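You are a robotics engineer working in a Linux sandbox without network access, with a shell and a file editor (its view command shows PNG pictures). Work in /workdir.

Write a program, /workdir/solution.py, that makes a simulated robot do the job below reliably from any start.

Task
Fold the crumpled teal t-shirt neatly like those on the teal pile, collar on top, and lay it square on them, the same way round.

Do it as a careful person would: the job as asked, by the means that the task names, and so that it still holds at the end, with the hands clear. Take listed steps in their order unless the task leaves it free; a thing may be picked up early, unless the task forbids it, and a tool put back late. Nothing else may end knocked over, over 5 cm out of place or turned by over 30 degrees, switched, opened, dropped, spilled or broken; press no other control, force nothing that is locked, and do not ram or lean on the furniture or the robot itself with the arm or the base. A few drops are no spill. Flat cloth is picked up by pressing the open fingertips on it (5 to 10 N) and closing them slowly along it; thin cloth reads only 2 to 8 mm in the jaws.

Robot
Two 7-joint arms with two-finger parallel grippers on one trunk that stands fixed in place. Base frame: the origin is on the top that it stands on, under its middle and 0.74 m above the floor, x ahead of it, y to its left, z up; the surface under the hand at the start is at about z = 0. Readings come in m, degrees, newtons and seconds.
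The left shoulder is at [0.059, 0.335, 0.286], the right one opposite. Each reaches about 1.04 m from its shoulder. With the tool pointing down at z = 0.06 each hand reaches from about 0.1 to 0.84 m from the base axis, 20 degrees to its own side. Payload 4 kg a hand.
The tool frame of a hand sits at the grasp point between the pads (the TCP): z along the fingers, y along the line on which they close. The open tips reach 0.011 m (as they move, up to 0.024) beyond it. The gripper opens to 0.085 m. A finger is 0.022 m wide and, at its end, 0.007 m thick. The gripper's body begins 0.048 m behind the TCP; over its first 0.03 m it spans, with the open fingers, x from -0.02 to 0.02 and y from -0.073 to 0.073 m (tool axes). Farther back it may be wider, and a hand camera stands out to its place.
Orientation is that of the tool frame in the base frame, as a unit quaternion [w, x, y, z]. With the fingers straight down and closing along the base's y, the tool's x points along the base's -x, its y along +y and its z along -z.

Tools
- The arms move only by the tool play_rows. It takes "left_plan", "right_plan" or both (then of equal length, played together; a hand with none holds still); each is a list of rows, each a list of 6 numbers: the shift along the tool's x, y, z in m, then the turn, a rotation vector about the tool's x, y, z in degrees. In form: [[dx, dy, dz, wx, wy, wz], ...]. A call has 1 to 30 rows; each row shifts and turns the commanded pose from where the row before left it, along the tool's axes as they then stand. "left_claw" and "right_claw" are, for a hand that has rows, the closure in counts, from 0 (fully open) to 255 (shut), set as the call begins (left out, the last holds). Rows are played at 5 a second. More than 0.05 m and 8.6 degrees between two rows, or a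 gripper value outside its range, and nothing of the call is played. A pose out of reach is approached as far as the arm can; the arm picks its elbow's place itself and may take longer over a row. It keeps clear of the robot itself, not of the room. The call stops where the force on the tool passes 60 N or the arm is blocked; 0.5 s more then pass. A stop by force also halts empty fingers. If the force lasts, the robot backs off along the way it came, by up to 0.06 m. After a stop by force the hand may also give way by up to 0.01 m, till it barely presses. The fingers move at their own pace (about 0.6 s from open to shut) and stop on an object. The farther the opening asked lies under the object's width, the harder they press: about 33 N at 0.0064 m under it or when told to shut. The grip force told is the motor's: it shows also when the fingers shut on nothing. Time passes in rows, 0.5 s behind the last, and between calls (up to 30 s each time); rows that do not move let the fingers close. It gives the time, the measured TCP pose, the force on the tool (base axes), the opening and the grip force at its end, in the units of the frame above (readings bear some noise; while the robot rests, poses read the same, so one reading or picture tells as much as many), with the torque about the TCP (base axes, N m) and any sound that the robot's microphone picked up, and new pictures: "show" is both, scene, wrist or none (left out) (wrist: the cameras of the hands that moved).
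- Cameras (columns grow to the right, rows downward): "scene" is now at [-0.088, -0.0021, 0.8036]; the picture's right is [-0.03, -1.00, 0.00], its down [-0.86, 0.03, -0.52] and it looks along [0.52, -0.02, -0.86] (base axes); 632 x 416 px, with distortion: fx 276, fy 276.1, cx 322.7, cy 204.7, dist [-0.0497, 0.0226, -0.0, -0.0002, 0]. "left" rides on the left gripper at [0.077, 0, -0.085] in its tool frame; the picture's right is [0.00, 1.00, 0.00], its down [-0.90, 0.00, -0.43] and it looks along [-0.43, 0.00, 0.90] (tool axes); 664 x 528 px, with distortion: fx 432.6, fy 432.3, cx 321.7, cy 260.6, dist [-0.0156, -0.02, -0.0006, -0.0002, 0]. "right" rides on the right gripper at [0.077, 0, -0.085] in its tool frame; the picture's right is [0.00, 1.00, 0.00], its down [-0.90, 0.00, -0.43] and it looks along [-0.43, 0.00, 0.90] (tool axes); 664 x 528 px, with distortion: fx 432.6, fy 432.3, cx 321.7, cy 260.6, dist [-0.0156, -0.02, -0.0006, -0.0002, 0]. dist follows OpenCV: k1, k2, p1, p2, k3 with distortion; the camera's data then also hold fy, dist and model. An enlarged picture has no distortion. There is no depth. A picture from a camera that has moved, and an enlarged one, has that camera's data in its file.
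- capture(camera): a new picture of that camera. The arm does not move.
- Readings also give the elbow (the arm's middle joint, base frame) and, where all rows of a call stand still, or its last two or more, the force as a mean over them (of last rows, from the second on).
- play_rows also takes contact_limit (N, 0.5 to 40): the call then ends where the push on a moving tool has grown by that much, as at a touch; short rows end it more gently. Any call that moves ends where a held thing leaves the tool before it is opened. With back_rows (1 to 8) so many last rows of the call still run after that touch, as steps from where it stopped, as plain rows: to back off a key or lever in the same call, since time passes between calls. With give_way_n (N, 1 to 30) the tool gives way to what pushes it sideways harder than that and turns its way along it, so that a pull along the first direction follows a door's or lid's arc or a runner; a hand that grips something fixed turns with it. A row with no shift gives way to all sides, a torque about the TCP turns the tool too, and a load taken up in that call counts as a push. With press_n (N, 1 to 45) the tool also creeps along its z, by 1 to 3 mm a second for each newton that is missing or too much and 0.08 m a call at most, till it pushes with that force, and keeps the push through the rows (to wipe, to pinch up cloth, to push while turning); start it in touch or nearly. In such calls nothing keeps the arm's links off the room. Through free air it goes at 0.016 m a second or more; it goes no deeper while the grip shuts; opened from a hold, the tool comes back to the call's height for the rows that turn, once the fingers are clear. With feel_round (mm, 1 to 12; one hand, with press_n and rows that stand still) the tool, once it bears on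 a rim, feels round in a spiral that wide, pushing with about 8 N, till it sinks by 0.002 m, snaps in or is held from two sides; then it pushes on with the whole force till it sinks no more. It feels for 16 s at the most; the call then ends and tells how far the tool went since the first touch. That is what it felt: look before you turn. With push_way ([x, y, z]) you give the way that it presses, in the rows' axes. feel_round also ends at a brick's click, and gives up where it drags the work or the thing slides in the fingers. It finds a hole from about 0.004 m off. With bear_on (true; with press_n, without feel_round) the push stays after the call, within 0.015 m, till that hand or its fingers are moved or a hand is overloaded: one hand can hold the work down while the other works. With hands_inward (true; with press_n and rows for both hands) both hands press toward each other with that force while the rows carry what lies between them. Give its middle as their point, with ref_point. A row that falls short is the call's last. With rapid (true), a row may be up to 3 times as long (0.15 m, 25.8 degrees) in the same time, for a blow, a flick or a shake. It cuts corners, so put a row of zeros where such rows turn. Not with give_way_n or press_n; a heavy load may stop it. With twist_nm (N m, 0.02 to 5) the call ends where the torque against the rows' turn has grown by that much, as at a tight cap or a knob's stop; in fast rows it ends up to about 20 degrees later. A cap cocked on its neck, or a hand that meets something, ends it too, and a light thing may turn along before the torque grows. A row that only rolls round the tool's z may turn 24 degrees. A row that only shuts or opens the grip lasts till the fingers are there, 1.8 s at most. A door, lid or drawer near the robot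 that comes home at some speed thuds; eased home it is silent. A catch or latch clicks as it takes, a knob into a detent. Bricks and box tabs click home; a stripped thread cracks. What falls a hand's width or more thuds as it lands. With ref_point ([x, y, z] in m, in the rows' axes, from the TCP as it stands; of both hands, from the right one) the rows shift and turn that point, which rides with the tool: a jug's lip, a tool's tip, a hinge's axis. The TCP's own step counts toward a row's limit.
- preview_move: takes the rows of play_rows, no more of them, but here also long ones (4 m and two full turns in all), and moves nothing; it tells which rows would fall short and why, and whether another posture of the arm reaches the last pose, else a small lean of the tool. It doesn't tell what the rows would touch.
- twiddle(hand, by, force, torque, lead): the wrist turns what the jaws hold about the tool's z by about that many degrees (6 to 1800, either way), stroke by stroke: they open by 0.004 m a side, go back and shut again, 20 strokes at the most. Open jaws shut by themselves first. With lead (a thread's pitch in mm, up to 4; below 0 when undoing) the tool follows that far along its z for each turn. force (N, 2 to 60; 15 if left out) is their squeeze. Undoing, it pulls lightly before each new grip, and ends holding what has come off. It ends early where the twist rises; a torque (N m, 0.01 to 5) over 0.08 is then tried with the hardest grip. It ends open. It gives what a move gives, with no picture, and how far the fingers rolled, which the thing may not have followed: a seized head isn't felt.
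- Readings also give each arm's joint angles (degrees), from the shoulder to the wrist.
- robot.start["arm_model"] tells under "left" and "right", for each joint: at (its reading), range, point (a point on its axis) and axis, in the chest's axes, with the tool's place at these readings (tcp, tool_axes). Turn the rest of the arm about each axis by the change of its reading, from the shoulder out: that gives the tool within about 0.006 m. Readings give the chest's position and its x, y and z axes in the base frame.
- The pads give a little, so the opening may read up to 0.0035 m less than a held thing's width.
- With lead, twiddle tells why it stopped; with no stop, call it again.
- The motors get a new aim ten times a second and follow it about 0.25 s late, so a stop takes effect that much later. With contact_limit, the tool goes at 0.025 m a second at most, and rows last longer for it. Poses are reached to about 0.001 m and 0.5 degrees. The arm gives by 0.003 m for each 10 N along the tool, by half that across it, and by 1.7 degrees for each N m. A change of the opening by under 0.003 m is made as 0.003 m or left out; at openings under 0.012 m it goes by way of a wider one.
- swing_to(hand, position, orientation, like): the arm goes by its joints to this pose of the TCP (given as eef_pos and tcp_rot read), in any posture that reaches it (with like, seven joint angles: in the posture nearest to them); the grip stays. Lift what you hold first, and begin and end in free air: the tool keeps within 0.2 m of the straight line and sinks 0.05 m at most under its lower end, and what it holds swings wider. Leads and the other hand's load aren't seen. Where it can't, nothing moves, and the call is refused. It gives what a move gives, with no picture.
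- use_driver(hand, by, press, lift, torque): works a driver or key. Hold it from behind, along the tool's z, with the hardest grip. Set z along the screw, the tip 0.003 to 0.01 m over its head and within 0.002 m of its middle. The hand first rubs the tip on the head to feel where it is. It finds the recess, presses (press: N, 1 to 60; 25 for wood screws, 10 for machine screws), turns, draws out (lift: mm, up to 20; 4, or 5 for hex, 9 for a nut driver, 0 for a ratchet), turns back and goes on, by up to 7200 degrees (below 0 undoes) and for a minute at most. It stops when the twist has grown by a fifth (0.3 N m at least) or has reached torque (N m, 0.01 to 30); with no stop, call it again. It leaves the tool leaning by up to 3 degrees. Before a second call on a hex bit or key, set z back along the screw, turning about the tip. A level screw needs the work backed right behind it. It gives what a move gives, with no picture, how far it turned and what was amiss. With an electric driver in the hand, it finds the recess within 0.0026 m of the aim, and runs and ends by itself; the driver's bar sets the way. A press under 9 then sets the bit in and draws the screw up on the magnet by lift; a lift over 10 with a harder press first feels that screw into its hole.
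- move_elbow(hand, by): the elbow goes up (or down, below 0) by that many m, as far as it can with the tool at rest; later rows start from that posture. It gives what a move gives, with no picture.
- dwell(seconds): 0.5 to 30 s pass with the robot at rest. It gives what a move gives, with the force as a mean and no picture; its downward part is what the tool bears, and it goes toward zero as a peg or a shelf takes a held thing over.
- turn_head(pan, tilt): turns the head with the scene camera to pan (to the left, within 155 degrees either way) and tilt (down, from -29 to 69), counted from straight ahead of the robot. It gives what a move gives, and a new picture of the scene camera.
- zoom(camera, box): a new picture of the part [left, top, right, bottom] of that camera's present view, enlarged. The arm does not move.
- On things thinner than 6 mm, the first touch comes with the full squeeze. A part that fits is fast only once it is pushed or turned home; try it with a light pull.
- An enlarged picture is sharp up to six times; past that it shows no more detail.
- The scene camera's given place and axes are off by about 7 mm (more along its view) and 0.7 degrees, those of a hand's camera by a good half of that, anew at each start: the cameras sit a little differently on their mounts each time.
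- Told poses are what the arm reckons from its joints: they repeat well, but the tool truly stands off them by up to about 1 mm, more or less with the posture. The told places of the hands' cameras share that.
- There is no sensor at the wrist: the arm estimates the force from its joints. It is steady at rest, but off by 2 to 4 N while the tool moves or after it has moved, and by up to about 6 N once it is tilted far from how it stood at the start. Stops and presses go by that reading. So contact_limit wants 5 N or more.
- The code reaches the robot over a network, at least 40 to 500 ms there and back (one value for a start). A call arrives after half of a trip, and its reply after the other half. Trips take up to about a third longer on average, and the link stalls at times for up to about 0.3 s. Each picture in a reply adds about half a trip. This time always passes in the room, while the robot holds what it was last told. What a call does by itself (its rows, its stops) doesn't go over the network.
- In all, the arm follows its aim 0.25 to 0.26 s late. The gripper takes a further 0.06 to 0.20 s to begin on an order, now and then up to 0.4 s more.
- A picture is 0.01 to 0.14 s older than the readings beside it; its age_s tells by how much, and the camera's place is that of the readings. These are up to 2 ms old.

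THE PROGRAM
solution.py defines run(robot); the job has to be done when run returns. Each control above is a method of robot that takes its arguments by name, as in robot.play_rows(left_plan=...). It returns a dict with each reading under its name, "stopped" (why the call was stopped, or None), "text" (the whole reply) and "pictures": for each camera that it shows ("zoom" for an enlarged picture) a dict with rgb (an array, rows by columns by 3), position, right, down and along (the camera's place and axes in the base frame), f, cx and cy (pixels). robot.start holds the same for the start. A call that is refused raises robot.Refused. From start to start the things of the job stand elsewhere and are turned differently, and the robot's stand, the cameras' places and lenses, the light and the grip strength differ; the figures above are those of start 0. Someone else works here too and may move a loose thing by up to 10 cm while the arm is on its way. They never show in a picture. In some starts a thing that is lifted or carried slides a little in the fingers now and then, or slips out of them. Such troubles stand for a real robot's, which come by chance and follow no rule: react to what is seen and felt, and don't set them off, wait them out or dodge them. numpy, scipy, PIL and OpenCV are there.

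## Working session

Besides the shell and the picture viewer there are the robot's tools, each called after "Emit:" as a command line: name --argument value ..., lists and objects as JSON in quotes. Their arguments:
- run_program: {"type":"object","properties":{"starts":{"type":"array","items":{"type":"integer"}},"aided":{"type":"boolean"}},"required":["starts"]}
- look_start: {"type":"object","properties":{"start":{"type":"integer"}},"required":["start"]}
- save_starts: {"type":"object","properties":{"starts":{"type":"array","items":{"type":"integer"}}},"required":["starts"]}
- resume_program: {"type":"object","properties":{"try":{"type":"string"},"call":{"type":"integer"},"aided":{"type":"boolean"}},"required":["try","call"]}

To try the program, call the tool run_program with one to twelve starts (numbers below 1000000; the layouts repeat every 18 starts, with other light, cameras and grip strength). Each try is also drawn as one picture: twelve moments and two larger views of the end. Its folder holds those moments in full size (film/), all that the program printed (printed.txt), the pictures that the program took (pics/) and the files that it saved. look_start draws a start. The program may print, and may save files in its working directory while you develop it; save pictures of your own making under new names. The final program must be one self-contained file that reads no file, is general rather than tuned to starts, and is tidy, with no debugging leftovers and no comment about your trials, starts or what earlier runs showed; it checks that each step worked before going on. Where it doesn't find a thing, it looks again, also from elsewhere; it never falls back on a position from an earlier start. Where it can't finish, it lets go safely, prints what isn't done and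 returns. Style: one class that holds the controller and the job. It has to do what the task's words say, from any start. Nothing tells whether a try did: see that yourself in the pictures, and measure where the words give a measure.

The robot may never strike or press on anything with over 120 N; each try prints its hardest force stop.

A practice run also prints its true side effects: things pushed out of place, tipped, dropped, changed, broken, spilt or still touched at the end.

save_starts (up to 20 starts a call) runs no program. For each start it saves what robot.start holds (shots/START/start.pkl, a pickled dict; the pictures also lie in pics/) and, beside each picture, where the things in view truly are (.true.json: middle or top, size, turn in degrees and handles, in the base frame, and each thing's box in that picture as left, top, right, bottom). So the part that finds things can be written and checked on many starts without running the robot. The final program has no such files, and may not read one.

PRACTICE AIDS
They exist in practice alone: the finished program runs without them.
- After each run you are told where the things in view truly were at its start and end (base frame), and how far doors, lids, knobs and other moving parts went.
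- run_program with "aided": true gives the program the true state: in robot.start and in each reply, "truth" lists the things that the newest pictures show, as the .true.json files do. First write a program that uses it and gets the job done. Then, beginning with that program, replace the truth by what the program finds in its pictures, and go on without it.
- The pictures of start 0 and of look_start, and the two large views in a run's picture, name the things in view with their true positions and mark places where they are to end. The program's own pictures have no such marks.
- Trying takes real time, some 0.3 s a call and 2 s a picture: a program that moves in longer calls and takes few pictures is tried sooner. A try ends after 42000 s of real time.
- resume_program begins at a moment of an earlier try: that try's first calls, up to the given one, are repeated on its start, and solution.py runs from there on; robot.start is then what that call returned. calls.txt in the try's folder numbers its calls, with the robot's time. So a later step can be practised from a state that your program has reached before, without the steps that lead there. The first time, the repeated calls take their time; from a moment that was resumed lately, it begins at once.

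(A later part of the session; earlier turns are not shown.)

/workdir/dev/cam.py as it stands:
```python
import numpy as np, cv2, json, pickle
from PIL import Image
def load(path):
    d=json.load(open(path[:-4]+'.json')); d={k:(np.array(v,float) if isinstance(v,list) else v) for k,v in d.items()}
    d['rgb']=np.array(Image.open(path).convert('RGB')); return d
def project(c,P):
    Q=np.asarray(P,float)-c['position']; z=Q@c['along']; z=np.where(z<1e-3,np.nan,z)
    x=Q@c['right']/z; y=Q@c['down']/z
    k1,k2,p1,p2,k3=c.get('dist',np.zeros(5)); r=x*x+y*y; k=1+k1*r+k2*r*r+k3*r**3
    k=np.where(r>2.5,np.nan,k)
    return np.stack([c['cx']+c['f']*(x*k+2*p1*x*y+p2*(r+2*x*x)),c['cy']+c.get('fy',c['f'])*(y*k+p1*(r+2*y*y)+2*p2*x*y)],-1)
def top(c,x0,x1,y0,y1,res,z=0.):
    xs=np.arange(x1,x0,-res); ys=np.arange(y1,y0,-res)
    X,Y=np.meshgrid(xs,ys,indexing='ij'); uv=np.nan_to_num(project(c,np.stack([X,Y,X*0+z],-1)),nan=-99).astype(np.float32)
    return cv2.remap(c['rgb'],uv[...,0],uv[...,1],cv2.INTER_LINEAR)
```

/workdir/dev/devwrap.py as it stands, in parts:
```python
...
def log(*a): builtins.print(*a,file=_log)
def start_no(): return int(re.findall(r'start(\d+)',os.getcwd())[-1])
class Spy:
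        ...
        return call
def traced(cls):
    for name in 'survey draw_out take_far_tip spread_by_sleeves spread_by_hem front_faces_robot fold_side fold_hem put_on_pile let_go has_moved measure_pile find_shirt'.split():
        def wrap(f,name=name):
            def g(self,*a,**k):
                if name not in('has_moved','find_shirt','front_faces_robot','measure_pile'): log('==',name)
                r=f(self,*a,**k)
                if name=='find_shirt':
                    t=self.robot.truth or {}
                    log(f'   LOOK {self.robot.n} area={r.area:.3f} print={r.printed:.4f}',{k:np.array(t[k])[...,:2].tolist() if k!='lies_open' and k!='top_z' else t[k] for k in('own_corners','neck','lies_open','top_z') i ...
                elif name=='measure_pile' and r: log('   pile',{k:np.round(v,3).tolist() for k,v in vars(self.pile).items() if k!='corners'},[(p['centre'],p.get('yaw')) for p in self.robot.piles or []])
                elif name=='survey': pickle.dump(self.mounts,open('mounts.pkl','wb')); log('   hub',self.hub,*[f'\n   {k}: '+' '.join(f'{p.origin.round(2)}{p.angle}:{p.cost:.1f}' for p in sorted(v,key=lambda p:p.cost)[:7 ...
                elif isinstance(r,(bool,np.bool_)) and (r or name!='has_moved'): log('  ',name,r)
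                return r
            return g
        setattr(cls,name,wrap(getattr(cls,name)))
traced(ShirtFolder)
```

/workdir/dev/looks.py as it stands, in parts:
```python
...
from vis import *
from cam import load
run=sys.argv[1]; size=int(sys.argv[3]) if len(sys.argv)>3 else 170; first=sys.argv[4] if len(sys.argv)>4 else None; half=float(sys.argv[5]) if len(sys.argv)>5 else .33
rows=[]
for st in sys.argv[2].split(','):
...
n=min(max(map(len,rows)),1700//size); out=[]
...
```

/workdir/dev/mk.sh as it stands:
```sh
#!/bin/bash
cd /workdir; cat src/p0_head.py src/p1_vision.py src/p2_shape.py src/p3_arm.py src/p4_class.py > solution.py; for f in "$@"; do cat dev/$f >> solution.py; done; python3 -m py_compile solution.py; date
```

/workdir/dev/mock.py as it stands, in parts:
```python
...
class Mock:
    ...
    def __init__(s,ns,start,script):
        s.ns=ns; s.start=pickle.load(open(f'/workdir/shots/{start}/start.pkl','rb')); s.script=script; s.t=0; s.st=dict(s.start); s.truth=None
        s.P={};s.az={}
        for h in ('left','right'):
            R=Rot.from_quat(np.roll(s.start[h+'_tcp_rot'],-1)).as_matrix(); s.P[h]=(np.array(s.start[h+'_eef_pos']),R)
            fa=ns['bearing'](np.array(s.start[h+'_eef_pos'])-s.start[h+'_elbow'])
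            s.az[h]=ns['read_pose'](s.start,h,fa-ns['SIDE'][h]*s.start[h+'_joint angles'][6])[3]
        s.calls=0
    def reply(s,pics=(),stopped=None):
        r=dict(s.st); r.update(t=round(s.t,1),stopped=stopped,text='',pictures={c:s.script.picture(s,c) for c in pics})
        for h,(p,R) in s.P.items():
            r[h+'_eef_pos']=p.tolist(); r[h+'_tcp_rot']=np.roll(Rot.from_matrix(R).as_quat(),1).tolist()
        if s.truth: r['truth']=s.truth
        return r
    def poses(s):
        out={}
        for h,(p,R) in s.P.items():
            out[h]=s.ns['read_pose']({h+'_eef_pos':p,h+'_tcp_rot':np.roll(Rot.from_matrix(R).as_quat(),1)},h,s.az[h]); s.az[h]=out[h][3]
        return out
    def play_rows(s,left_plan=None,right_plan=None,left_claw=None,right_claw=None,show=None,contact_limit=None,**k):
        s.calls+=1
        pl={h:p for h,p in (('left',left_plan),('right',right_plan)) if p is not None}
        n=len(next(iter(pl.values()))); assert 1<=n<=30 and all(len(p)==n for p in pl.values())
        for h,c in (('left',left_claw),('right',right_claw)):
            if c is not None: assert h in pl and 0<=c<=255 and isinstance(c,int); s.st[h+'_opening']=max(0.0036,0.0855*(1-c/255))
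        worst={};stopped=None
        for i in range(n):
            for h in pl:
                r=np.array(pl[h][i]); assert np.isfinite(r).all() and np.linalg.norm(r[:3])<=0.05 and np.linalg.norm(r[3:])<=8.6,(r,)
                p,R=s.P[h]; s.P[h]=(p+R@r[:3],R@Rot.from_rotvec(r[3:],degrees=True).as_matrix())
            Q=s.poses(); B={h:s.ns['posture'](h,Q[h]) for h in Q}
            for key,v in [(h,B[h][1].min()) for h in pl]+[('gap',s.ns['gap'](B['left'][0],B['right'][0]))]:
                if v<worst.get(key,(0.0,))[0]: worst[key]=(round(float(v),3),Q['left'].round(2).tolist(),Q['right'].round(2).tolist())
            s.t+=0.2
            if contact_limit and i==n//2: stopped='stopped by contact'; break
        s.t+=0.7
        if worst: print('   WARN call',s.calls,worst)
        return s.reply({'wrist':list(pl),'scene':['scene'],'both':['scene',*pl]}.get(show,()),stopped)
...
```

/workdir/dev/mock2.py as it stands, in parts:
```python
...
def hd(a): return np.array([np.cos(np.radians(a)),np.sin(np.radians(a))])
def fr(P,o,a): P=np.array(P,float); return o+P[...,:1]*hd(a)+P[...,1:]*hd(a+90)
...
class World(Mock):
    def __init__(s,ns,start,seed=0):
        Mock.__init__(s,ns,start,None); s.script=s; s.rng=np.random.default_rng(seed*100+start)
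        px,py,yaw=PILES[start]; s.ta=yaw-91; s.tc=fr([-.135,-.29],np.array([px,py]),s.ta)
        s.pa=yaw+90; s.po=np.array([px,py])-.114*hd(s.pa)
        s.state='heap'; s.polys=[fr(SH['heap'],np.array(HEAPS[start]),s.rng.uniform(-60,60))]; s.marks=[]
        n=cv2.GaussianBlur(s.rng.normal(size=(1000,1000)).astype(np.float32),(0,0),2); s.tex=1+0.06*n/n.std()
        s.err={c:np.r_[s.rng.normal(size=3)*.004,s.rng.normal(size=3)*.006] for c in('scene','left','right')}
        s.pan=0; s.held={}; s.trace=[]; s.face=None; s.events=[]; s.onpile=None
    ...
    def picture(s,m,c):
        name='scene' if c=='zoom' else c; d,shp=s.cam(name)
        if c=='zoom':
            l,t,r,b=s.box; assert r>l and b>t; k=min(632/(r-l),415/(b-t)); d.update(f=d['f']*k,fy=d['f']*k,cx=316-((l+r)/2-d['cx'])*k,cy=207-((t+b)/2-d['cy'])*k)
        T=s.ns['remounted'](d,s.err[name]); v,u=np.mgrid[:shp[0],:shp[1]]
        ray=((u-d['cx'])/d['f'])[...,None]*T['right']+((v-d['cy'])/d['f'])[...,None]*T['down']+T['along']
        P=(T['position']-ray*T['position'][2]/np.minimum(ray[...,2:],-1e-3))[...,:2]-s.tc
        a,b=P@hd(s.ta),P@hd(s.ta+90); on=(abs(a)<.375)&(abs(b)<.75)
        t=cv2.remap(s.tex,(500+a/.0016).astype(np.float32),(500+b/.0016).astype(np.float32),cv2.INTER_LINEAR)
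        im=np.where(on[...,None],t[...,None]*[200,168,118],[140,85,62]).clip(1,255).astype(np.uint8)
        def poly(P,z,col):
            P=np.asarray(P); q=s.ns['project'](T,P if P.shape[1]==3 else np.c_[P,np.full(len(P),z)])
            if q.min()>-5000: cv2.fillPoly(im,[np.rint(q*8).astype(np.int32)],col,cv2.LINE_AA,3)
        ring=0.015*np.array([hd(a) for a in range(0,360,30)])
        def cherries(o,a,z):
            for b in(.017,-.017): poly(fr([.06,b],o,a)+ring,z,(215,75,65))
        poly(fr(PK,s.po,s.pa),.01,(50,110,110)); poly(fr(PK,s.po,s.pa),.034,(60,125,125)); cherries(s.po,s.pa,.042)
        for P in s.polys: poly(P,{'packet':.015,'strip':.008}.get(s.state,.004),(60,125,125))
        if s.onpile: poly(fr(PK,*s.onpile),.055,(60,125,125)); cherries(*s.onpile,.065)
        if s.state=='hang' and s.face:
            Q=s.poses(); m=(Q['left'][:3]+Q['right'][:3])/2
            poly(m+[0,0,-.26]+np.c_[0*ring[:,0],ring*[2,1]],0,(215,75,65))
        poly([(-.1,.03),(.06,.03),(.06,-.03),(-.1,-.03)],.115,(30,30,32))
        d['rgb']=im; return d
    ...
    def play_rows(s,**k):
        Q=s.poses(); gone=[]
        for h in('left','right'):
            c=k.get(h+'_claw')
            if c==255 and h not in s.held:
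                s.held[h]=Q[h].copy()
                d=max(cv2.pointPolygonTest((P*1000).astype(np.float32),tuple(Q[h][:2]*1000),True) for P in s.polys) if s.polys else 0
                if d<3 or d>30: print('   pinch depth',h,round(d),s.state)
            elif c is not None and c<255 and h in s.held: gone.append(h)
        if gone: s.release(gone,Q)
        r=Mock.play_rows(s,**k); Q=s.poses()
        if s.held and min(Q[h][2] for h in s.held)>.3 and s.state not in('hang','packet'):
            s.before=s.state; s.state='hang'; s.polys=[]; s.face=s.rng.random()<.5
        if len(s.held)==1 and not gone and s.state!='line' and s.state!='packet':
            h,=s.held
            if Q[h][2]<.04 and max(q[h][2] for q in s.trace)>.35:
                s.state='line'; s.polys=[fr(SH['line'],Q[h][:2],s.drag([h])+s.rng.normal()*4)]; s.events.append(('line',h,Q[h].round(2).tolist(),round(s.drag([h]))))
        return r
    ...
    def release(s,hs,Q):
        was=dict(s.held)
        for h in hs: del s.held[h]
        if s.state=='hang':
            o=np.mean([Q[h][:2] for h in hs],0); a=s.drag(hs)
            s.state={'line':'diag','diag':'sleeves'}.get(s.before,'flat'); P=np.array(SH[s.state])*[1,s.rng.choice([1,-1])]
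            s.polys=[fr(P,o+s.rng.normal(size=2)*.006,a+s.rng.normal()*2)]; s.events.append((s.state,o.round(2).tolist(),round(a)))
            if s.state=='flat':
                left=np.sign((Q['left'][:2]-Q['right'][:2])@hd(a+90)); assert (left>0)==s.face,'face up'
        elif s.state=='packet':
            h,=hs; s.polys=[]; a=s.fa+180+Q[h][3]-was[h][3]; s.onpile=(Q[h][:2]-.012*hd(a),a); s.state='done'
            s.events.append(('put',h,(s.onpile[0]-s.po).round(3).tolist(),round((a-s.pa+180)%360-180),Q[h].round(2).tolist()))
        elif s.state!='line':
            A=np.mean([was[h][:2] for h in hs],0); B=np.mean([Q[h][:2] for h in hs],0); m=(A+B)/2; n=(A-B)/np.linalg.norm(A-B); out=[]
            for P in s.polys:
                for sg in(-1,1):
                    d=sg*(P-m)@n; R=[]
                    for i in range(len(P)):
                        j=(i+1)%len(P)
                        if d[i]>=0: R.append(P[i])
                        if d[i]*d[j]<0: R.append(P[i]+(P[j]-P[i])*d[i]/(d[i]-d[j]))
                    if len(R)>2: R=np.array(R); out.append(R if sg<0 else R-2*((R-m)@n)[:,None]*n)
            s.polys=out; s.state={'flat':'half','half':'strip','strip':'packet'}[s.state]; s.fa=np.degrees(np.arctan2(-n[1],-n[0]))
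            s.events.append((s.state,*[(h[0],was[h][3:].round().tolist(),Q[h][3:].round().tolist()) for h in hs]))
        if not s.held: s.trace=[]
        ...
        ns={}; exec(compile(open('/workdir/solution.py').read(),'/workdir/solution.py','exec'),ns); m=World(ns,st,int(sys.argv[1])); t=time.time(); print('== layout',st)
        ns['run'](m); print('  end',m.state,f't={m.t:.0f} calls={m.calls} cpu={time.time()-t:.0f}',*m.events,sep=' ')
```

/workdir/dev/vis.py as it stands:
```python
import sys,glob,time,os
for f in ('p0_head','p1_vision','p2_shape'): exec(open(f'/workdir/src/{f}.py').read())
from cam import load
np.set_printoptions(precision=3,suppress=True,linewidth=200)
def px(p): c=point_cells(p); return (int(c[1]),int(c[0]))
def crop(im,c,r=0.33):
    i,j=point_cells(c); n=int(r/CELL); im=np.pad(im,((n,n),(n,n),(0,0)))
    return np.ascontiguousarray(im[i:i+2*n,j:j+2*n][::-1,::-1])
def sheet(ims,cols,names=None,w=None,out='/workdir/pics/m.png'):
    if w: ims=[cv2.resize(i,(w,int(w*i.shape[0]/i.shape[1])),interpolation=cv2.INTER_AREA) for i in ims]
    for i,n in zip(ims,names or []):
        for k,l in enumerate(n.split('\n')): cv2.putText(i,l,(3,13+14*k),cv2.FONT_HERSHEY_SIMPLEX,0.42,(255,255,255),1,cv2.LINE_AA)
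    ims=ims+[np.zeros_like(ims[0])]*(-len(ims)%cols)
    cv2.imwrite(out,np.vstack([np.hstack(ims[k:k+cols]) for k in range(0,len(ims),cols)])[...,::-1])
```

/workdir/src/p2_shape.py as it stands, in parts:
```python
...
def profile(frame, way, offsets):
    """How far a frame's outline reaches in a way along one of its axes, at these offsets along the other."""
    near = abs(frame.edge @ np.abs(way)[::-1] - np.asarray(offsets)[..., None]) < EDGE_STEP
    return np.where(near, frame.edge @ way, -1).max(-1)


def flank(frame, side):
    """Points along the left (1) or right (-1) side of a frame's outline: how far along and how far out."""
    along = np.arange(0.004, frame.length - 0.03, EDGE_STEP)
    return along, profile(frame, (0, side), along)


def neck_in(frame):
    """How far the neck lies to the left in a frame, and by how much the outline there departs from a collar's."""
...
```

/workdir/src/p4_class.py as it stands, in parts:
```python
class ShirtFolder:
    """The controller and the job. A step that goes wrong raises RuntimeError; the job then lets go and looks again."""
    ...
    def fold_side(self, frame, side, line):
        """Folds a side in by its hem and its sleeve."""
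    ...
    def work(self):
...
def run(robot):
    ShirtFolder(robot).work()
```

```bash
        heights = [0.1, 0.2, (0.2 + high) / 2 + 0.03, high, high]
        choices = [(swing_tracks(self.pose, side_by_side(self.hub + [ahead, 0], min(self.span(), 0.4)), heights), 40 * ahead)
                   for ahead in (0, 0.04, 0.08)]
        found = plans(choices, [CARRYING] * 5, self.pose, least=-0.012)
        self.carry(self.first_clear(found, 'the hands cannot lift the cloth from there').tracks)
        if stretch:
            apart = {hand: [self.pose[hand] + [0, SIDE[hand] * (0.5 - self.span()) / 2, 0, 0, 0, 0]] for hand in HANDS}
            self.move(apart, 0.01, contact_limit=5)
            self.check_hold()

    def front_faces_robot(self):
        """Whether the scene camera sees the print on the cloth that hangs between the hands."""
        middle = (self.pose['left'][:3] + self.pose['right'][:3]) / 2
        chest = [middle + [0, y, z] for y, z in itertools.product((-0.14, 0.14), (0.04 - middle[2], -0.03))]
        return shows_print(self.zoom(chest)['rgb'])

    def lay(self, kind, depth, lean=0, slack=0.012):
        """Lays the hanging cloth, front down if it can be done, at a place of this kind, and returns the place."""
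        front_down = 1 if self.front_faces_robot() else -1      # the side of the place that the left hand is then on
        span, ways = self.span() - slack, []
        for place, side in itertools.product(self.places[kind], (1, -1)):
            cost = place.cost + (60 if kind == 'flat' else 12) * (side != front_down)
            ways.append((cost + (wrapped(place.angle - 90 + 90 * side) / 75) ** 4, cost, place, side))
        ways, choices = sorted(ways, key=lambda way: way[0])[:10], []
        for _, cost, place, side in ways:
            lays = {hand: placed(lay_track(depth, side * SIDE[hand] * span / 2, lean), place.origin, place.angle)
                    for hand in HANDS}
            heights = np.linspace(self.pose['left'][2], depth + 0.04, 4)
            swing = swing_tracks(self.pose, {hand: lays[hand][0] for hand in HANDS}, heights)
            for hand in HANDS:
                lays[hand][:, 3] = swing[hand][-1, 3]
            choices.append(({hand: np.vstack([swing[hand][1:-1], lays[hand]]) for hand in HANDS}, cost))
        found = plans(choices, [CARRYING] * 7 + [LANDING] * 3, self.pose)
        plan = self.first_clear(found, 'there is no place to lay the cloth')
        place = ways[plan.choice][2]
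        self.expected = spot([depth / 2, 0], place.origin, place.angle)
        self.set_down(plan.tracks, 0.035)
        return place

    # ------------------------------------------------------------ folding

    def is_smooth(self, frame):
        """Whether a spread shirt shows its full length and width, its collar and both its shoulders."""
        neck, misfit = neck_in(frame)
        drop = frame.length - profile(frame, (1, 0), neck + np.array([-1, 1]) * self.pile.width / 2).min()
        if self.lays > 3:
            return frame.length > 0.39 and frame.width > 0.285 and misfit < 0.007 and drop < 0.05 and abs(neck) < 0.035
        return frame.length > 0.41 and frame.width > 0.295 and misfit < 0.0055 and drop < 0.04 and abs(neck) < 0.025

    def fold_on(self, frame):
        """Takes the next step in folding the shirt; False if it lies as no step of the folding should leave it."""
        pile, long = self.pile, frame.length > 0.375
        reach = {side: np.median(flank(frame, side)[1]) for side in (1, -1)}
        if frame.shape.printed > 0.0002:
            return False
        if long and frame.width > 0.28:
            if not self.is_smooth(frame):
                return False
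            neck = neck_in(frame)[0]
            side = 1 if neck < 0 else -1
            self.fold_side(frame, side, side * neck + pile.width / 2)
            return True
        if long and frame.width > pile.width + 0.035:
            side = max((1, -1), key=lambda side: (side * frame.edge[:, 1]).max() - side * neck_in(frame)[0])
            self.fold_side(frame, side, pile.width - reach[-side])
            return True
        if not abs(reach[1] + reach[-1] - pile.width) < SIZE_TOLERANCE:
            return False
        side = max((1, -1), key=lambda side: flank(frame, side)[1].max() - reach[side])
        if flank(frame, side)[1].max() - reach[side] > STICKING_OUT and self.tucks < 3:
            self.tuck_in(frame, side, reach[side])
        elif long:
            self.fold_hem(frame)
        elif abs(frame.length - pile.length) < SIZE_TOLERANCE:
            self.put_on_pile(frame)
        else:
            return False
        return True

    def fold(self, frame, tracks, opening, layers):
        choices = [(way, 0) for way in either_way(placed(tracks, frame.origin, frame.angle))]
        plan = self.pinch(choices, FOLDING, opening, frame.shape, layers)
        self.set_down({hand: track[1:] for hand, track in plan.tracks.items()}, 0.03, 0.03)

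    def side_tracks(self, points, side, line):
        """Tracks, in the shirt's frame, that fold these (along, out) points of a side in over the line that far out."""
        opening, inset, lean, rise = self.V['side']
        return np.array([fold_track((along, side * (out - inset)), (along, side * (2 * line - out + inset + opening / 2 + 0.01)),
                                    90, lean, rise, 0.012) for along, out in points])

    def fold_side(self, frame, side, line):
        """Folds a side in by its hem and its sleeve."""
        along, out = flank(frame, side)
        hem = along[(out > frame.width / 2 - 0.012).argmax()] + 0.011
        out = ndimage.uniform_filter1d(out, 9)
        sleeve = along[np.where(along > 0.2, out + 0.15 * along, -1).argmax()]
        points = [(at, np.interp(at, along, out)) for at in (hem, sleeve)]
        self.fold(frame, self.side_tracks(points, side, line), self.V['side'][0], 2)

    def tuck_in(self, frame, side, line):
        """Turns in the tip that sticks out farthest beyond a folded side."""
        self.tucks += 1
        along, out = flank(frame, side)
        at, tip = along[out > out.max() - 0.003].mean(), out.max()
        start, end = max(tip - 0.008, line + 0.012), 2 * line - tip - 0.025
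        self.fold(frame, [fold_track((at, side * start), (at, side * end), 0, 20, 1.0, 0.02)], 0.04, 2)

    def hem_tracks(self, ends, line):
        """Tracks, in the shirt's frame, that fold the hem, which ends here on the left and right, up over a line."""
        opening, inset, lean = self.V['up']
        return np.array([fold_track((end + inset, across), (2 * line - end - inset - opening / 2 - 0.008, across), 0, lean, 0.75, 0.016)
                         for end, across in zip(ends, np.array([1, -1]) * (self.pile.width / 2 - 0.027))])

    def fold_hem(self, frame):
        """Folds the hem up to the shoulders."""
        offsets = np.array([[1], [-1]]) * (self.pile.width / 2 - 0.027) + [-0.006, 0, 0.006]
        ends = -np.median(profile(frame, (-1, 0), offsets), 1)
        self.fold(frame, self.hem_tracks(ends, frame.length - self.pile.length - 0.003), self.V['up'][0], 4)

    # ------------------------------------------------------------ piling

    def pile_tracks(self, origin, angle, length):
        """Choices of tracks that hang the folded shirt from its fold and draw it over the pile, collar up."""
        _, inset, lean = self.V['carry']
        pile, depth = self.pile, length - inset
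        high, end = depth + pile.top + 0.05, (pile.length - length) / 2 + inset
        lift = [[along, 0, z, 90, 0, 0] for along, z in ((inset, 0), (0.04, 0.06), (0.12, 0.17), (0.16, high))]
        way = [(pile.length + 0.045, high, 0), (pile.length + 0.045, depth + 0.025, 0.2),
               (pile.length - 0.02, depth + 0.02, 0.3), (pile.length / 2 - 0.025, depth / 2 + pile.top + 0.02, 0.7),
               (end + 0.02, pile.top + 0.043, 1), (end, pile.top + 0.016, 1)]
        lift = placed(lift, origin, angle)
        put = placed(withdrawn([[along, 0, z, 0, share * lean, 0] for along, z, share in way]), pile.origin, pile.angle)
        choices = []
        for hand, turns in itertools.product(HANDS, (-360, 0)):
            put[:, 3] = lift[0, 3] + (pile.angle + 180 - angle) % 360 + turns
            choices.append(({hand: np.vstack([lift, orbit(hand, lift[-1], put[0], 3), put])}, 0))
        return choices

    def put_on_pile(self, packet):
        if not self.measure_pile(self.pile.centre):
            self.park()
            self.find_pile([self.capture('scene')])
        self.park()
        choices = self.pile_tracks(packet.origin, packet.angle, packet.length)
        (hand, track), = self.pinch(choices, PILING, self.V['carry'][0], packet.shape, 8).tracks.items()
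        self.collar_angle = None
        self.carry({hand: track[1:4]}, 0.035)
        self.carry({hand: track[4:8]})
        self.on_pile = True
        self.set_down({hand: track[8:]}, 0.05, 0.025)

    def check_pile(self):
        """Whether the shirt lies square on the pile, print up; one that lies there askew is taken off again."""
        pile = self.pile
        picture = self.look_down(pile.centre)
        self.park()
        shapes = [shape for shape in self.shapes_in(picture, pile.top + 0.012) if distance(shape.centre, pile.centre) < 0.2]
        beside = self.shapes_in(self.zoom_round(self.hub, 0.7), 0.004, 0.015, beside_pile=True)
        if beside or not shapes:
            self.on_pile = False
            return False
        top = min(shapes, key=lambda shape: distance(shape.centre, pile.centre))
        beyond = (abs(spot(top.edge - pile.centre, 0, -pile.angle)) - [pile.length / 2, pile.width / 2]).max()
        if beyond < 0.023 and top.printed > 0.0003 and distance(top.marks.mean(0), pile.mark) < 0.028:
            return True
        self.take_off_pile(top)
        return False

    def take_off_pile(self, top):
        choices = [({hand: np.array([[*top.centre, z, self.pile.angle + turn, 0, 0] for z in (self.pile.top, 0.2, 0.4)])}, 0)
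                   for hand, turn in itertools.product(HANDS, (0, 90))]
        plan = self.pinch(choices, [GRABBING] + [DANGLING] * 2, 0.05, None, 8, self.pile.top + 0.004)
        self.carry({hand: track[1:] for hand, track in plan.tracks.items()})
        self.on_pile = False
        self.let_go()

    # ------------------------------------------------------------ the job

    def advance(self):
        """Looks how things lie and takes the step that is due; True once the job is done."""
        if self.places is None:
            self.survey()
        if self.on_pile:
            return self.check_pile()
        if self.pile_has_moved():
            self.find_pile([self.capture('scene')])
        shirt = self.find_shirt()
        if self.collar_angle is not None and self.setbacks < 3:
            frame = squared_up(shirt, self.collar_angle)
            self.collar_angle = frame.angle
            if self.fold_on(frame):
                return False
            if frame.length > 0.36 and frame.width > 0.27 and self.lays < 6:
                self.collar_angle = None
                self.spread_by_shoulders(frame)
                return False
        self.collar_angle = None
        self.spread(shirt)
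        return False

    def work(self):
        troubles = (RuntimeError, ValueError, IndexError, self.robot.Refused)
        for _ in range(STEP_LIMIT):
            try:
                if self.advance():
                    print('The shirt lies folded on the pile.')
                    return
                self.setbacks = 0
            except troubles as trouble:
                print(f'Starting this step again: {trouble}')
                self.setbacks += 1
                with contextlib.suppress(*troubles):
                    self.let_go()
            if self.reply['t'] > TIME_LIMIT and not self.on_pile:
                break
        if self.on_pile:
            print('Not done: the shirt is on the pile, but was not seen to lie square on it.')
        else:
            print('Not done: the shirt is not folded and not on the pile.')


def run(robot):
    ShirtFolder(robot).work()
E
python3 - <<'E'
def sub(path,old,new):
    s=open(path).read(); assert s.count(old)==1,(path,old,s.count(old)); open(path,'w').write(s.replace(old,new))
sub('/workdir/src/p0_head.py',"FOLDING = [PINCHING] + [LANDING] * 6 + [CARRYING] * 2\n","FOLDING = [PINCHING] + [LANDING] * 6 + [CARRYING] * 2\nPILING = [(5, 18, 2)] + [(10, 25, 25)] * 6 + [(1, 20, 20)] * 4 + [(1, 15, 6)] * 2 + [LANDING] * 2\n")
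sub('/workdir/src/p0_head.py',"SLEEVE_TIP = np.array([0.315, 0.25])    # from the hem toward the collar, and from the middle to the side\n","")
sub('/workdir/src/p0_head.py',"LINE_DEPTH, SPREAD_DEPTH, HEM_DEPTH = 0.44, 0.31, 0.415     # how far it hangs from one tip, two tips and its hem\n","# How far it hangs from one tip, from two tips, from its shoulders and from its hem\nLINE_DEPTH, SPREAD_DEPTH, SHOULDER_DEPTH, HEM_DEPTH = 0.44, 0.31, 0.36, 0.415\n")
sub('/workdir/src/p3_arm.py','def swing_tracks(start, end, heights):','''def side_by_side(middle, span):
    return {hand: middle + [0, SIDE[hand] * span / 2] for hand in HANDS}


def swing_tracks(start, end, heights):''')
E
```

```text
(no output)
```

```bash
cd /workdir; python3 - <<'E'
def sub(path,old,new):
    s=open(path).read(); assert s.count(old)==1,(path,old,s.count(old)); open(path,'w').write(s.replace(old,new))
P='src/p4_class.py'
sub(P,'''            neck = neck_in(frame)[0]
            side = 1 if neck < 0 else -1
            self.fold_side(frame, side, side * neck + pile.width / 2)
''','''            self.fold_side(frame, 1, neck_in(frame)[0] + pile.width / 2)
''')
sub(P,'''            side = max((1, -1), key=lambda side: (side * frame.edge[:, 1]).max() - side * neck_in(frame)[0])
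            self.fold_side(frame, side, pile.width - reach[-side])
''','''            self.fold_side(frame, -1, pile.width - reach[1])
''')
M='dev/mock.py'
sub(M,"        s.calls=0\n","""        s.calls=0; s.arm={h:Arm(s.start['arm_model'][h]) for h in s.P}; s.q={h:np.radians(s.start[h+'_joint angles']) for h in s.P}; s.walls=[]; s.minwall=9; s.mingap=9; s.swings=0
    def swing_to(s,hand,position,orientation,like):
        R=Rot.from_quat(np.roll(orientation,-1)).as_matrix(); q,e=s.arm[hand].ik(np.radians(like),np.array(position),R); assert e<1e-3 and np.degrees(abs(q-np.radians(like))).max()<15,(like,np.degrees(q))
        if np.linalg.norm(s.P[hand][0]-position)>0.01: print('   far swing',hand,s.P[hand][0])
        s.az[hand]=-like[6]*s.ns['SIDE'][hand]; s.q[hand]=q; s.P[hand]=(np.array(position),R); s.t+=2; s.calls+=1; s.swings+=1; return s.reply()
""")
sub(M,"from cam import load\n","from cam import load\nfrom kin import Arm\n")
sub(M,"            r[h+'_eef_pos']=p.tolist();","            r[h+'_joint angles']=np.degrees(s.q[h]).round(1).tolist(); r[h+'_elbow']=s.arm[h].fk(s.q[h])[2][3].tolist()\n            r[h+'_eef_pos']=p.tolist();")
sub(M,"""            Q=s.poses(); B={h:s.ns['posture'](h,Q[h]) for h in Q}
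            for key,v in [(h,B[h][1].min()) for h in pl]+[('gap',s.ns['gap'](B['left'][0],B['right'][0]))]:
""","""            Q=s.poses(); B={}; tests=[]
            for h in Q:
                if h in pl: s.q[h],e=s.arm[h].ik(s.q[h],*s.P[h]); tests+=[(h+' ik',0.002-e),(h+' lim',0.2*(np.minimum(s.q[h]-s.arm[h].lim[:,0],s.arm[h].lim[:,1]-s.q[h]).min()-0.005))]
                J=s.arm[h].fk(s.q[h])[2]; B[h],mg=s.ns['arm_balls'](Q[h],s.P[h][1],J[3],s.ns['SHOULDER'][h]); tests+=[(h+' trunk',mg[0]),(h+' table',mg[1])]
                for o,n_ in s.walls:
                    w=((B[h][0][:,:2]-o)@n_-B[h][1]).min(); s.minwall=min(s.minwall,w); tests.append((h+' wall',w-0.01))
            g=s.ns['gap'](B['left'],B['right']); s.mingap=min(s.mingap,g)
            for key,v in tests+[('gap',g)]:
""")
M='dev/mock2.py'
sub(M,"        s.pa=yaw+90;","        s.walls=[(fr([.375,0],s.tc,s.ta)+0,-hd(s.ta))] if 0 else [(fr([-.375,0],s.tc,s.ta),hd(s.ta)),(fr([0,-.92],s.tc,s.ta),hd(s.ta+90))]; s.down=True\n        s.pa=yaw+90;")
sub(M,"""            poly(m+[0,0,-.26]+np.c_[0*ring[:,0],ring*[2,1]],0,(215,75,65))
""","""            poly(m+[[0,.1,-.02],[0,-.1,-.02],[0,-.1,-.3],[0,.1,-.3]],0,(60,125,125)); poly(m+[0,0,-.2]+np.c_[0*ring[:,0],ring*[2,1]],0,(215,75,65))
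        if s.state=='flat' and not s.down: cherries(s.polys[0].mean(0),0,.004)
""")
sub(M,"s.before=s.state; s.state='hang'; s.polys=[]; s.face=s.rng.random()<.5","""s.before=s.state; s.face=s.rng.random()<.5
            if len(s.held)==2 and s.state in('sleeves','flat') and s.rng.random()<.8:
                a,b=s.held['left'][:2],s.held['right'][:2]; s.face=(((a+b)/2-s.polys[0].mean(0))@s.ns['left_of'](a-b)>0)==s.down
            s.state='hang'; s.polys=[]""")
sub(M,"""            s.state={'line':'diag','diag':'sleeves'}.get(s.before,'flat');""","""            s.state={'line':'diag','diag':'sleeves'}.get(s.before,'flat' if max(q['left'][2] for q in s.trace)>.44 else 'sleeves');""")
sub(M,"""            if s.state=='flat':
                left=np.sign((Q['left'][:2]-Q['right'][:2])@hd(a+90)); assert (left>0)==s.face,'face up'
""","""            s.down=((Q['left'][:2]-Q['right'][:2])@hd(a+90)>0)==s.face
            if not s.down: s.events.append('UP')
""")
sub(M,"n=(A-B)/np.linalg.norm(A-B); out=[]","n=(A-B)/np.linalg.norm(A-B); m=m-0.0135*n; out=[]")
sub(M,"f't={m.t:.0f} calls={m.calls} cpu={time.time()-t:.0f}'","f't={m.t:.0f} calls={m.calls} cpu={time.time()-t:.0f} wall={m.minwall:.3f} gap={m.mingap:.3f} swings={m.swings}'")
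W='dev/devwrap.py'
s=open(W).read(); s=s[:s.index('def traced')]+'''def traced(cls):
    for name in 'survey draw_out take_far_tip spread_by_cuff spread_by_shoulders spread_by_hem front_faces_robot fold_on fold_side tuck_in fold_hem put_on_pile check_pile take_off_pile let_go has_moved pile_has_moved measure_pile find_shirt is_clear'.split():
        def wrap(f,name=name):
            def g(self,*a,**k):
                if name not in('has_moved','pile_has_moved','find_shirt','front_faces_robot','measure_pile','fold_on','is_clear'): log('==',name,*[round(float(v),3) for v in a if isinstance(v,(int,float))]); self.story=getattr(self,'story',[])+[name.split('_')[-1]]
                if name=='fold_on':
                    F=a[0]; at=np.array([.03,.1,.2,.3,.37]) if F.length>.3 else np.array([.02,.06,.1,.14,.18]); n=neck_in(F)
                    log(f'   FRAME o={F.origin} a={F.angle:.1f} L={F.length:.3f} W={F.width:.3f} neck={n[0]:.3f} res={n[1]*1000:.1f} left={(1000*profile(F,(0,1),at)).round()} right={(1000*profile(F,(0,-1),at)).round()} out={[round(1000*(flank(F,q)[1].max()-np.median(flank(F,q)[1]))) for q in(1,-1)]} drop={(1000*(F.length-profile(F,(1,0),n[0]+np.array([.08,-.08])))).round()}')
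                r=f(self,*a,**k)
                if name=='find_shirt':
                    t=self.robot.truth or {}
                    log(f'   LOOK {self.robot.n} at={r.centre.round(3).tolist()} area={r.area:.3f} print={r.printed:.4f}',{k:np.array(t[k])[...,:2].tolist() if k!='lies_open' and k!='top_z' else t[k] for k in('own_corners','neck','lies_open','top_z') if k in t})
                elif name=='measure_pile' and r: log('   pile',{k:np.round(v,3).tolist() for k,v in vars(self.pile).items() if k!='corners'},[(p['centre'],p.get('yaw')) for p in self.robot.piles or []])
                elif name=='survey': pickle.dump(self.mounts,open('mounts.pkl','wb')); log('   hub',self.hub,*[f'\\n   {k}: '+' '.join(f'{p.origin.round(2)}{p.angle}:{p.cost:.1f}' for p in sorted(v,key=lambda p:p.cost)[:7]) for k,v in self.places.items()])
                elif name=='check_pile': log('   END',r,self.robot.truth)
                elif name=='is_clear':
                    if not r: log('   not clear',a[1])
                elif name=='front_faces_robot' or (name.endswith('moved') and r) or (name=='fold_on' and not r): log('  ',name,r)
                return r
            return g
        setattr(cls,name,wrap(getattr(cls,name)))
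traced(ShirtFolder)
def print(*a): log('SAY',*a); builtins.print(*a)
'''
open(W,'w').write(s)
open('dev/e8.py','w').write('''def run(robot):
    R=Spy(robot); s=ShirtFolder(R); k=start_no()//18
    s.V=dict(hem=[(0.032,0.014,25),(0.028,0.009,25)][k%2],side=[(0.036,0.013,30,0.7),(0.030,0.008,30,0.7),(0.032,0.010,45,0.6)][k%3],up=[(0.04,0.014,20),(0.036,0.012,35)][k//2%2],carry=(0.045,0.008,20))
    log(s.V)
    try: s.work()
    finally: builtins.print(' '.join(getattr(s,'story',[])),R.t)
''')
open('dev/looks.py','w').write(open('dev/looks.py').read()) if 0 else None
E
cd dev; ./mk.sh devwrap.py e8.py; nproc; for l in 0 2 4 13; do (timeout 500 python3 mock2.py 0 $l > /tmp/o$l.txt 2>&1 &) ; done; sleep 100; cat /tmp/o{0,2,4,13}.txt | cut -c1-900
```

```text
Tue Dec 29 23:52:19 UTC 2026
2
== layout 0
The shirt lies folded on the pile.
survey out tip cuff hem side side hem pile pile 195.6
  end done t=196 calls=79 cpu=55 wall=0.129 gap=0.019 swings=7 ('line', 'right', [0.47, -0.26, 0.03, -37.2, -0.0, 0.0], 120) ('diag', [0.46, 0.04], -165) ('sleeves', [0.46, -0.05], 165) ('flat', [0.2, 0.21], -60) ('half', ('l', [120.0, -1.0, 2.0], [114.0, -4.0, 11.0]), ('r', [-60.0, 0.0, -0.0], [-60.0, 20.0, 8.0])) ('strip', ('l', [-60.0, -7.0, 13.0], [-60.0, -32.0, -5.0]), ('r', [129.0, 15.0, -19.0], [120.0, -26.0, -15.0])) ('packet', ('l', [23.0, -14.0, -6.0], [30.0, -19.0, 9.0]), ('r', [30.0, 8.0, 4.0], [33.0, -3.0, 29.0])) ('put', 'left', [0.007, -0.0], 0, [0.44, 0.44, 0.06, -89.15, -20.0, -0.3])
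== layout 2
Starting this step again: the hands cannot reach the cloth there
   WARN call 53 {'right trunk': (-0.002, [0.16, 0.16, -0.0, -95.31, 1.39, 14.94], [0.0, -0.1, -0.0, 37.69, -9.5, -7.34])}
   WARN call 54 {'right trunk': (-0.002, [0.16, 0.16, -0.0, -95.31, 1.39, 14.94], [0.0, -0.1, -0.0, 37.69, -9.5, -7.34])}
The shirt lies folded on the pile.
survey out tip cuff hem side side go side hem pile pile 212.8
  end done t=213 calls=81 cpu=55 wall=0.089 gap=0.011 swings=9 ('line', 'right', [0.4, -0.27, 0.02, -82.06, 0.0, -0.0], 105) ('diag', [0.39, 0.05], -165) ('sleeves', [0.1, 0.06], -30) ('flat', [0.3, 0.13], -105) ('half', ('l', [76.0, 0.0, 0.0], [76.0, 31.0, 1.0]), ('r', [-104.0, 0.0, 0.0], [-84.0, 8.0, -12.0])) ('strip', ('l', [-95.0, 1.0, 15.0], [-104.0, -29.0, 7.0]), ('r', [38.0, -9.0, -7.0], [76.0, -29.0, 7.0])) ('packet', ('l', [-194.0, 0.0, 0.0], [-191.0, -9.0, 10.0]), ('r', [-14.0, 0.0, -0.0], [-14.0, -7.0, 22.0])) ('put', 'left', [0.008, 0.0], 0, [0.34, 0.54, 0.05, 90.97, -20.0, -0.34])
== layout 4
   WARN call 20 {'left wall': (-0.072, [0.63, 0.23, 0.34, 21.56, 1.86, 0.74], [0.63, -0.22, 0.35, -0.05, 1.0, -0.0]), 'right wall': (-0.08, [0.63, 0.23, 0.34, 21.56, 1.86, 0.74], [0.63, -0.22, 0.35, -0.05, 1.0, -0.0])}
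   WARN call 29 {'left wall': (-0.079, [0.63, 0.22, 0.34, -9.49, 0.99, -0.16], [0.63, -0.21, 0.34, -22.13, 2.06, 2.4]), 'right wall': (-0.072, [0.63, 0.22, 0.34, -9.49, 0.99, -0.16], [0.63, -0.21, 0.34, -22.13, 2.06, 2.4])}
   WARN call 38 {'right wall': (-0.035, [0.35, 0.25, 0.01, -30.0, -12.5, -21.65], [0.6, 0.11, 0.01, -33.0, 0.57, -1.52])}
   WARN call 39 {'right wall': (-0.035, [0.35, 0.25, 0.01, -30.0, -12.5, -21.65], [0.6, 0.11, 0.01, -33.0, 0.57, -1.52])}
   WARN call 40 {'right wall': (-0.033, [0.36, 0.25, 0.03, -30.0, -12.5, -21.65], [0.6, 0.11, 0.03, -31.5, 3.93, -3.44])}
   WARN call 41 {'right wall': (-0.028, [0.36, 0.27, 0.14, -30.0, -4.52, -7.84], [0.6, 0.06, 0.14, -30.0, 7.96, -2.5])}
   WARN call 44 {'left wall': (-0.01, [0.6, 0.13, 0.08, 63.43, 0.0, 0.0], [0.55, -0.18, 0.08, 63.43, 0.0, 0.0])}
   WARN call 45 {'left wall': (-0.01, [0.6, 0.13, -0.0, 63.43, 0.0, 0.0], [0.55, -0.18, -0.0, 63.43, 0.0, 0.0])}
   WARN call 46 {'left wall': (-0.01, [0.6, 0.13, -0.0, 63.43, 0.0, 0.0], [0.55, -0.18, -0.0, 63.43, 0.0, 0.0])}
   WARN call 47 {'left wall': (-0.009, [0.6, 0.13, 0.01, 63.43, 0.0, 0.0], [0.54, -0.18, 0.01, 63.43, 0.0, 0.0])}
   WARN call 60 {'right wall': (-0.017, [0.41, 0.26, 0.16, -0.85, 7.67, -3.83], [0.55, -0.03, 0.16, -7.28, -6.97, 4.99])}
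The shirt lies folded on the pile.
survey out tip cuff hem side side hem pile pile 205.2
  end done t=205 calls=82 cpu=50 wall=-0.070 gap=0.021 swings=10 ('line', 'left', [0.48, 0.25, 0.02, 0.01, 0.0, 0.0], -120) ('diag', [0.3, 0.0], 0) ('sleeves', [0.3, 0.0], 0) ('flat', [0.48, 0.18], -120) ('half', ('l', [63.0, 0.0, 0.0], [63.0, 27.0, -13.0]), ('r', [63.0, 0.0, 0.0], [63.0, 27.0, -13.0])) ('strip', ('l', [63.0, 0.0, 0.0], [63.0, -27.0, 13.0]), ('r', [63.0, -0.0, -0.0], [63.0, -27.0, 13.0])) ('packet', ('l', [-27.0, 11.0, -5.0], [-24.0, 19.0, 10.0]), ('r', [-36.0, -10.0, 7.0], [-27.0, -0.0, 26.0])) ('put', 'right', [-0.007, 0.0], 0, [0.06, -0.64, 0.06, -89.03, 13.0, 0.22])
== layout 13
The shirt lies folded on the pile.
survey out tip cuff hem side side hem pile pile 207.6
  end done t=208 calls=85 cpu=53 wall=0.057 gap=0.022 swings=13 ('line', 'left', [0.58, 0.14, 0.02, -8.19, 0.0, 0.0], -150) ('diag', [0.42, 0.04], 135) ('sleeves', [0.43, 0.04], 135) ('flat', [0.16, 0.24], -45) ('half', ('l', [-43.0, -9.0, 8.0], [-46.0, 9.0, 38.0]), ('r', [-52.0, -4.0, 5.0], [-46.0, 22.0, 21.0])) ('strip', ('l', [-55.0, -9.0, 12.0], [-49.0, -39.0, -19.0]), ('r', [-49.0, 8.0, -9.0], [-46.0, -22.0, -21.0])) ('packet', ('l', [39.0, -19.0, -15.0], [44.0, -22.0, 6.0]), ('r', [44.0, 1.0, 1.0], [47.0, -3.0, 21.0])) ('put', 'left', [0.004, -0.004], 0, [0.63, 0.29, 0.06, 46.08, -14.41, 13.87])
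```

```bash
cd /workdir/dev; python3 - <<'E'
from vis import *
ims=[];N=[]
for s in (0,2,4,17,13,15):
    p=load(f'/workdir/shots/{s}/pics/000_scene.png'); ims.append(cv2.resize(p['rgb'],(530,350))); N.append(str(s))
sheet(ims,3,N)
E
```

```text
(no output)
```

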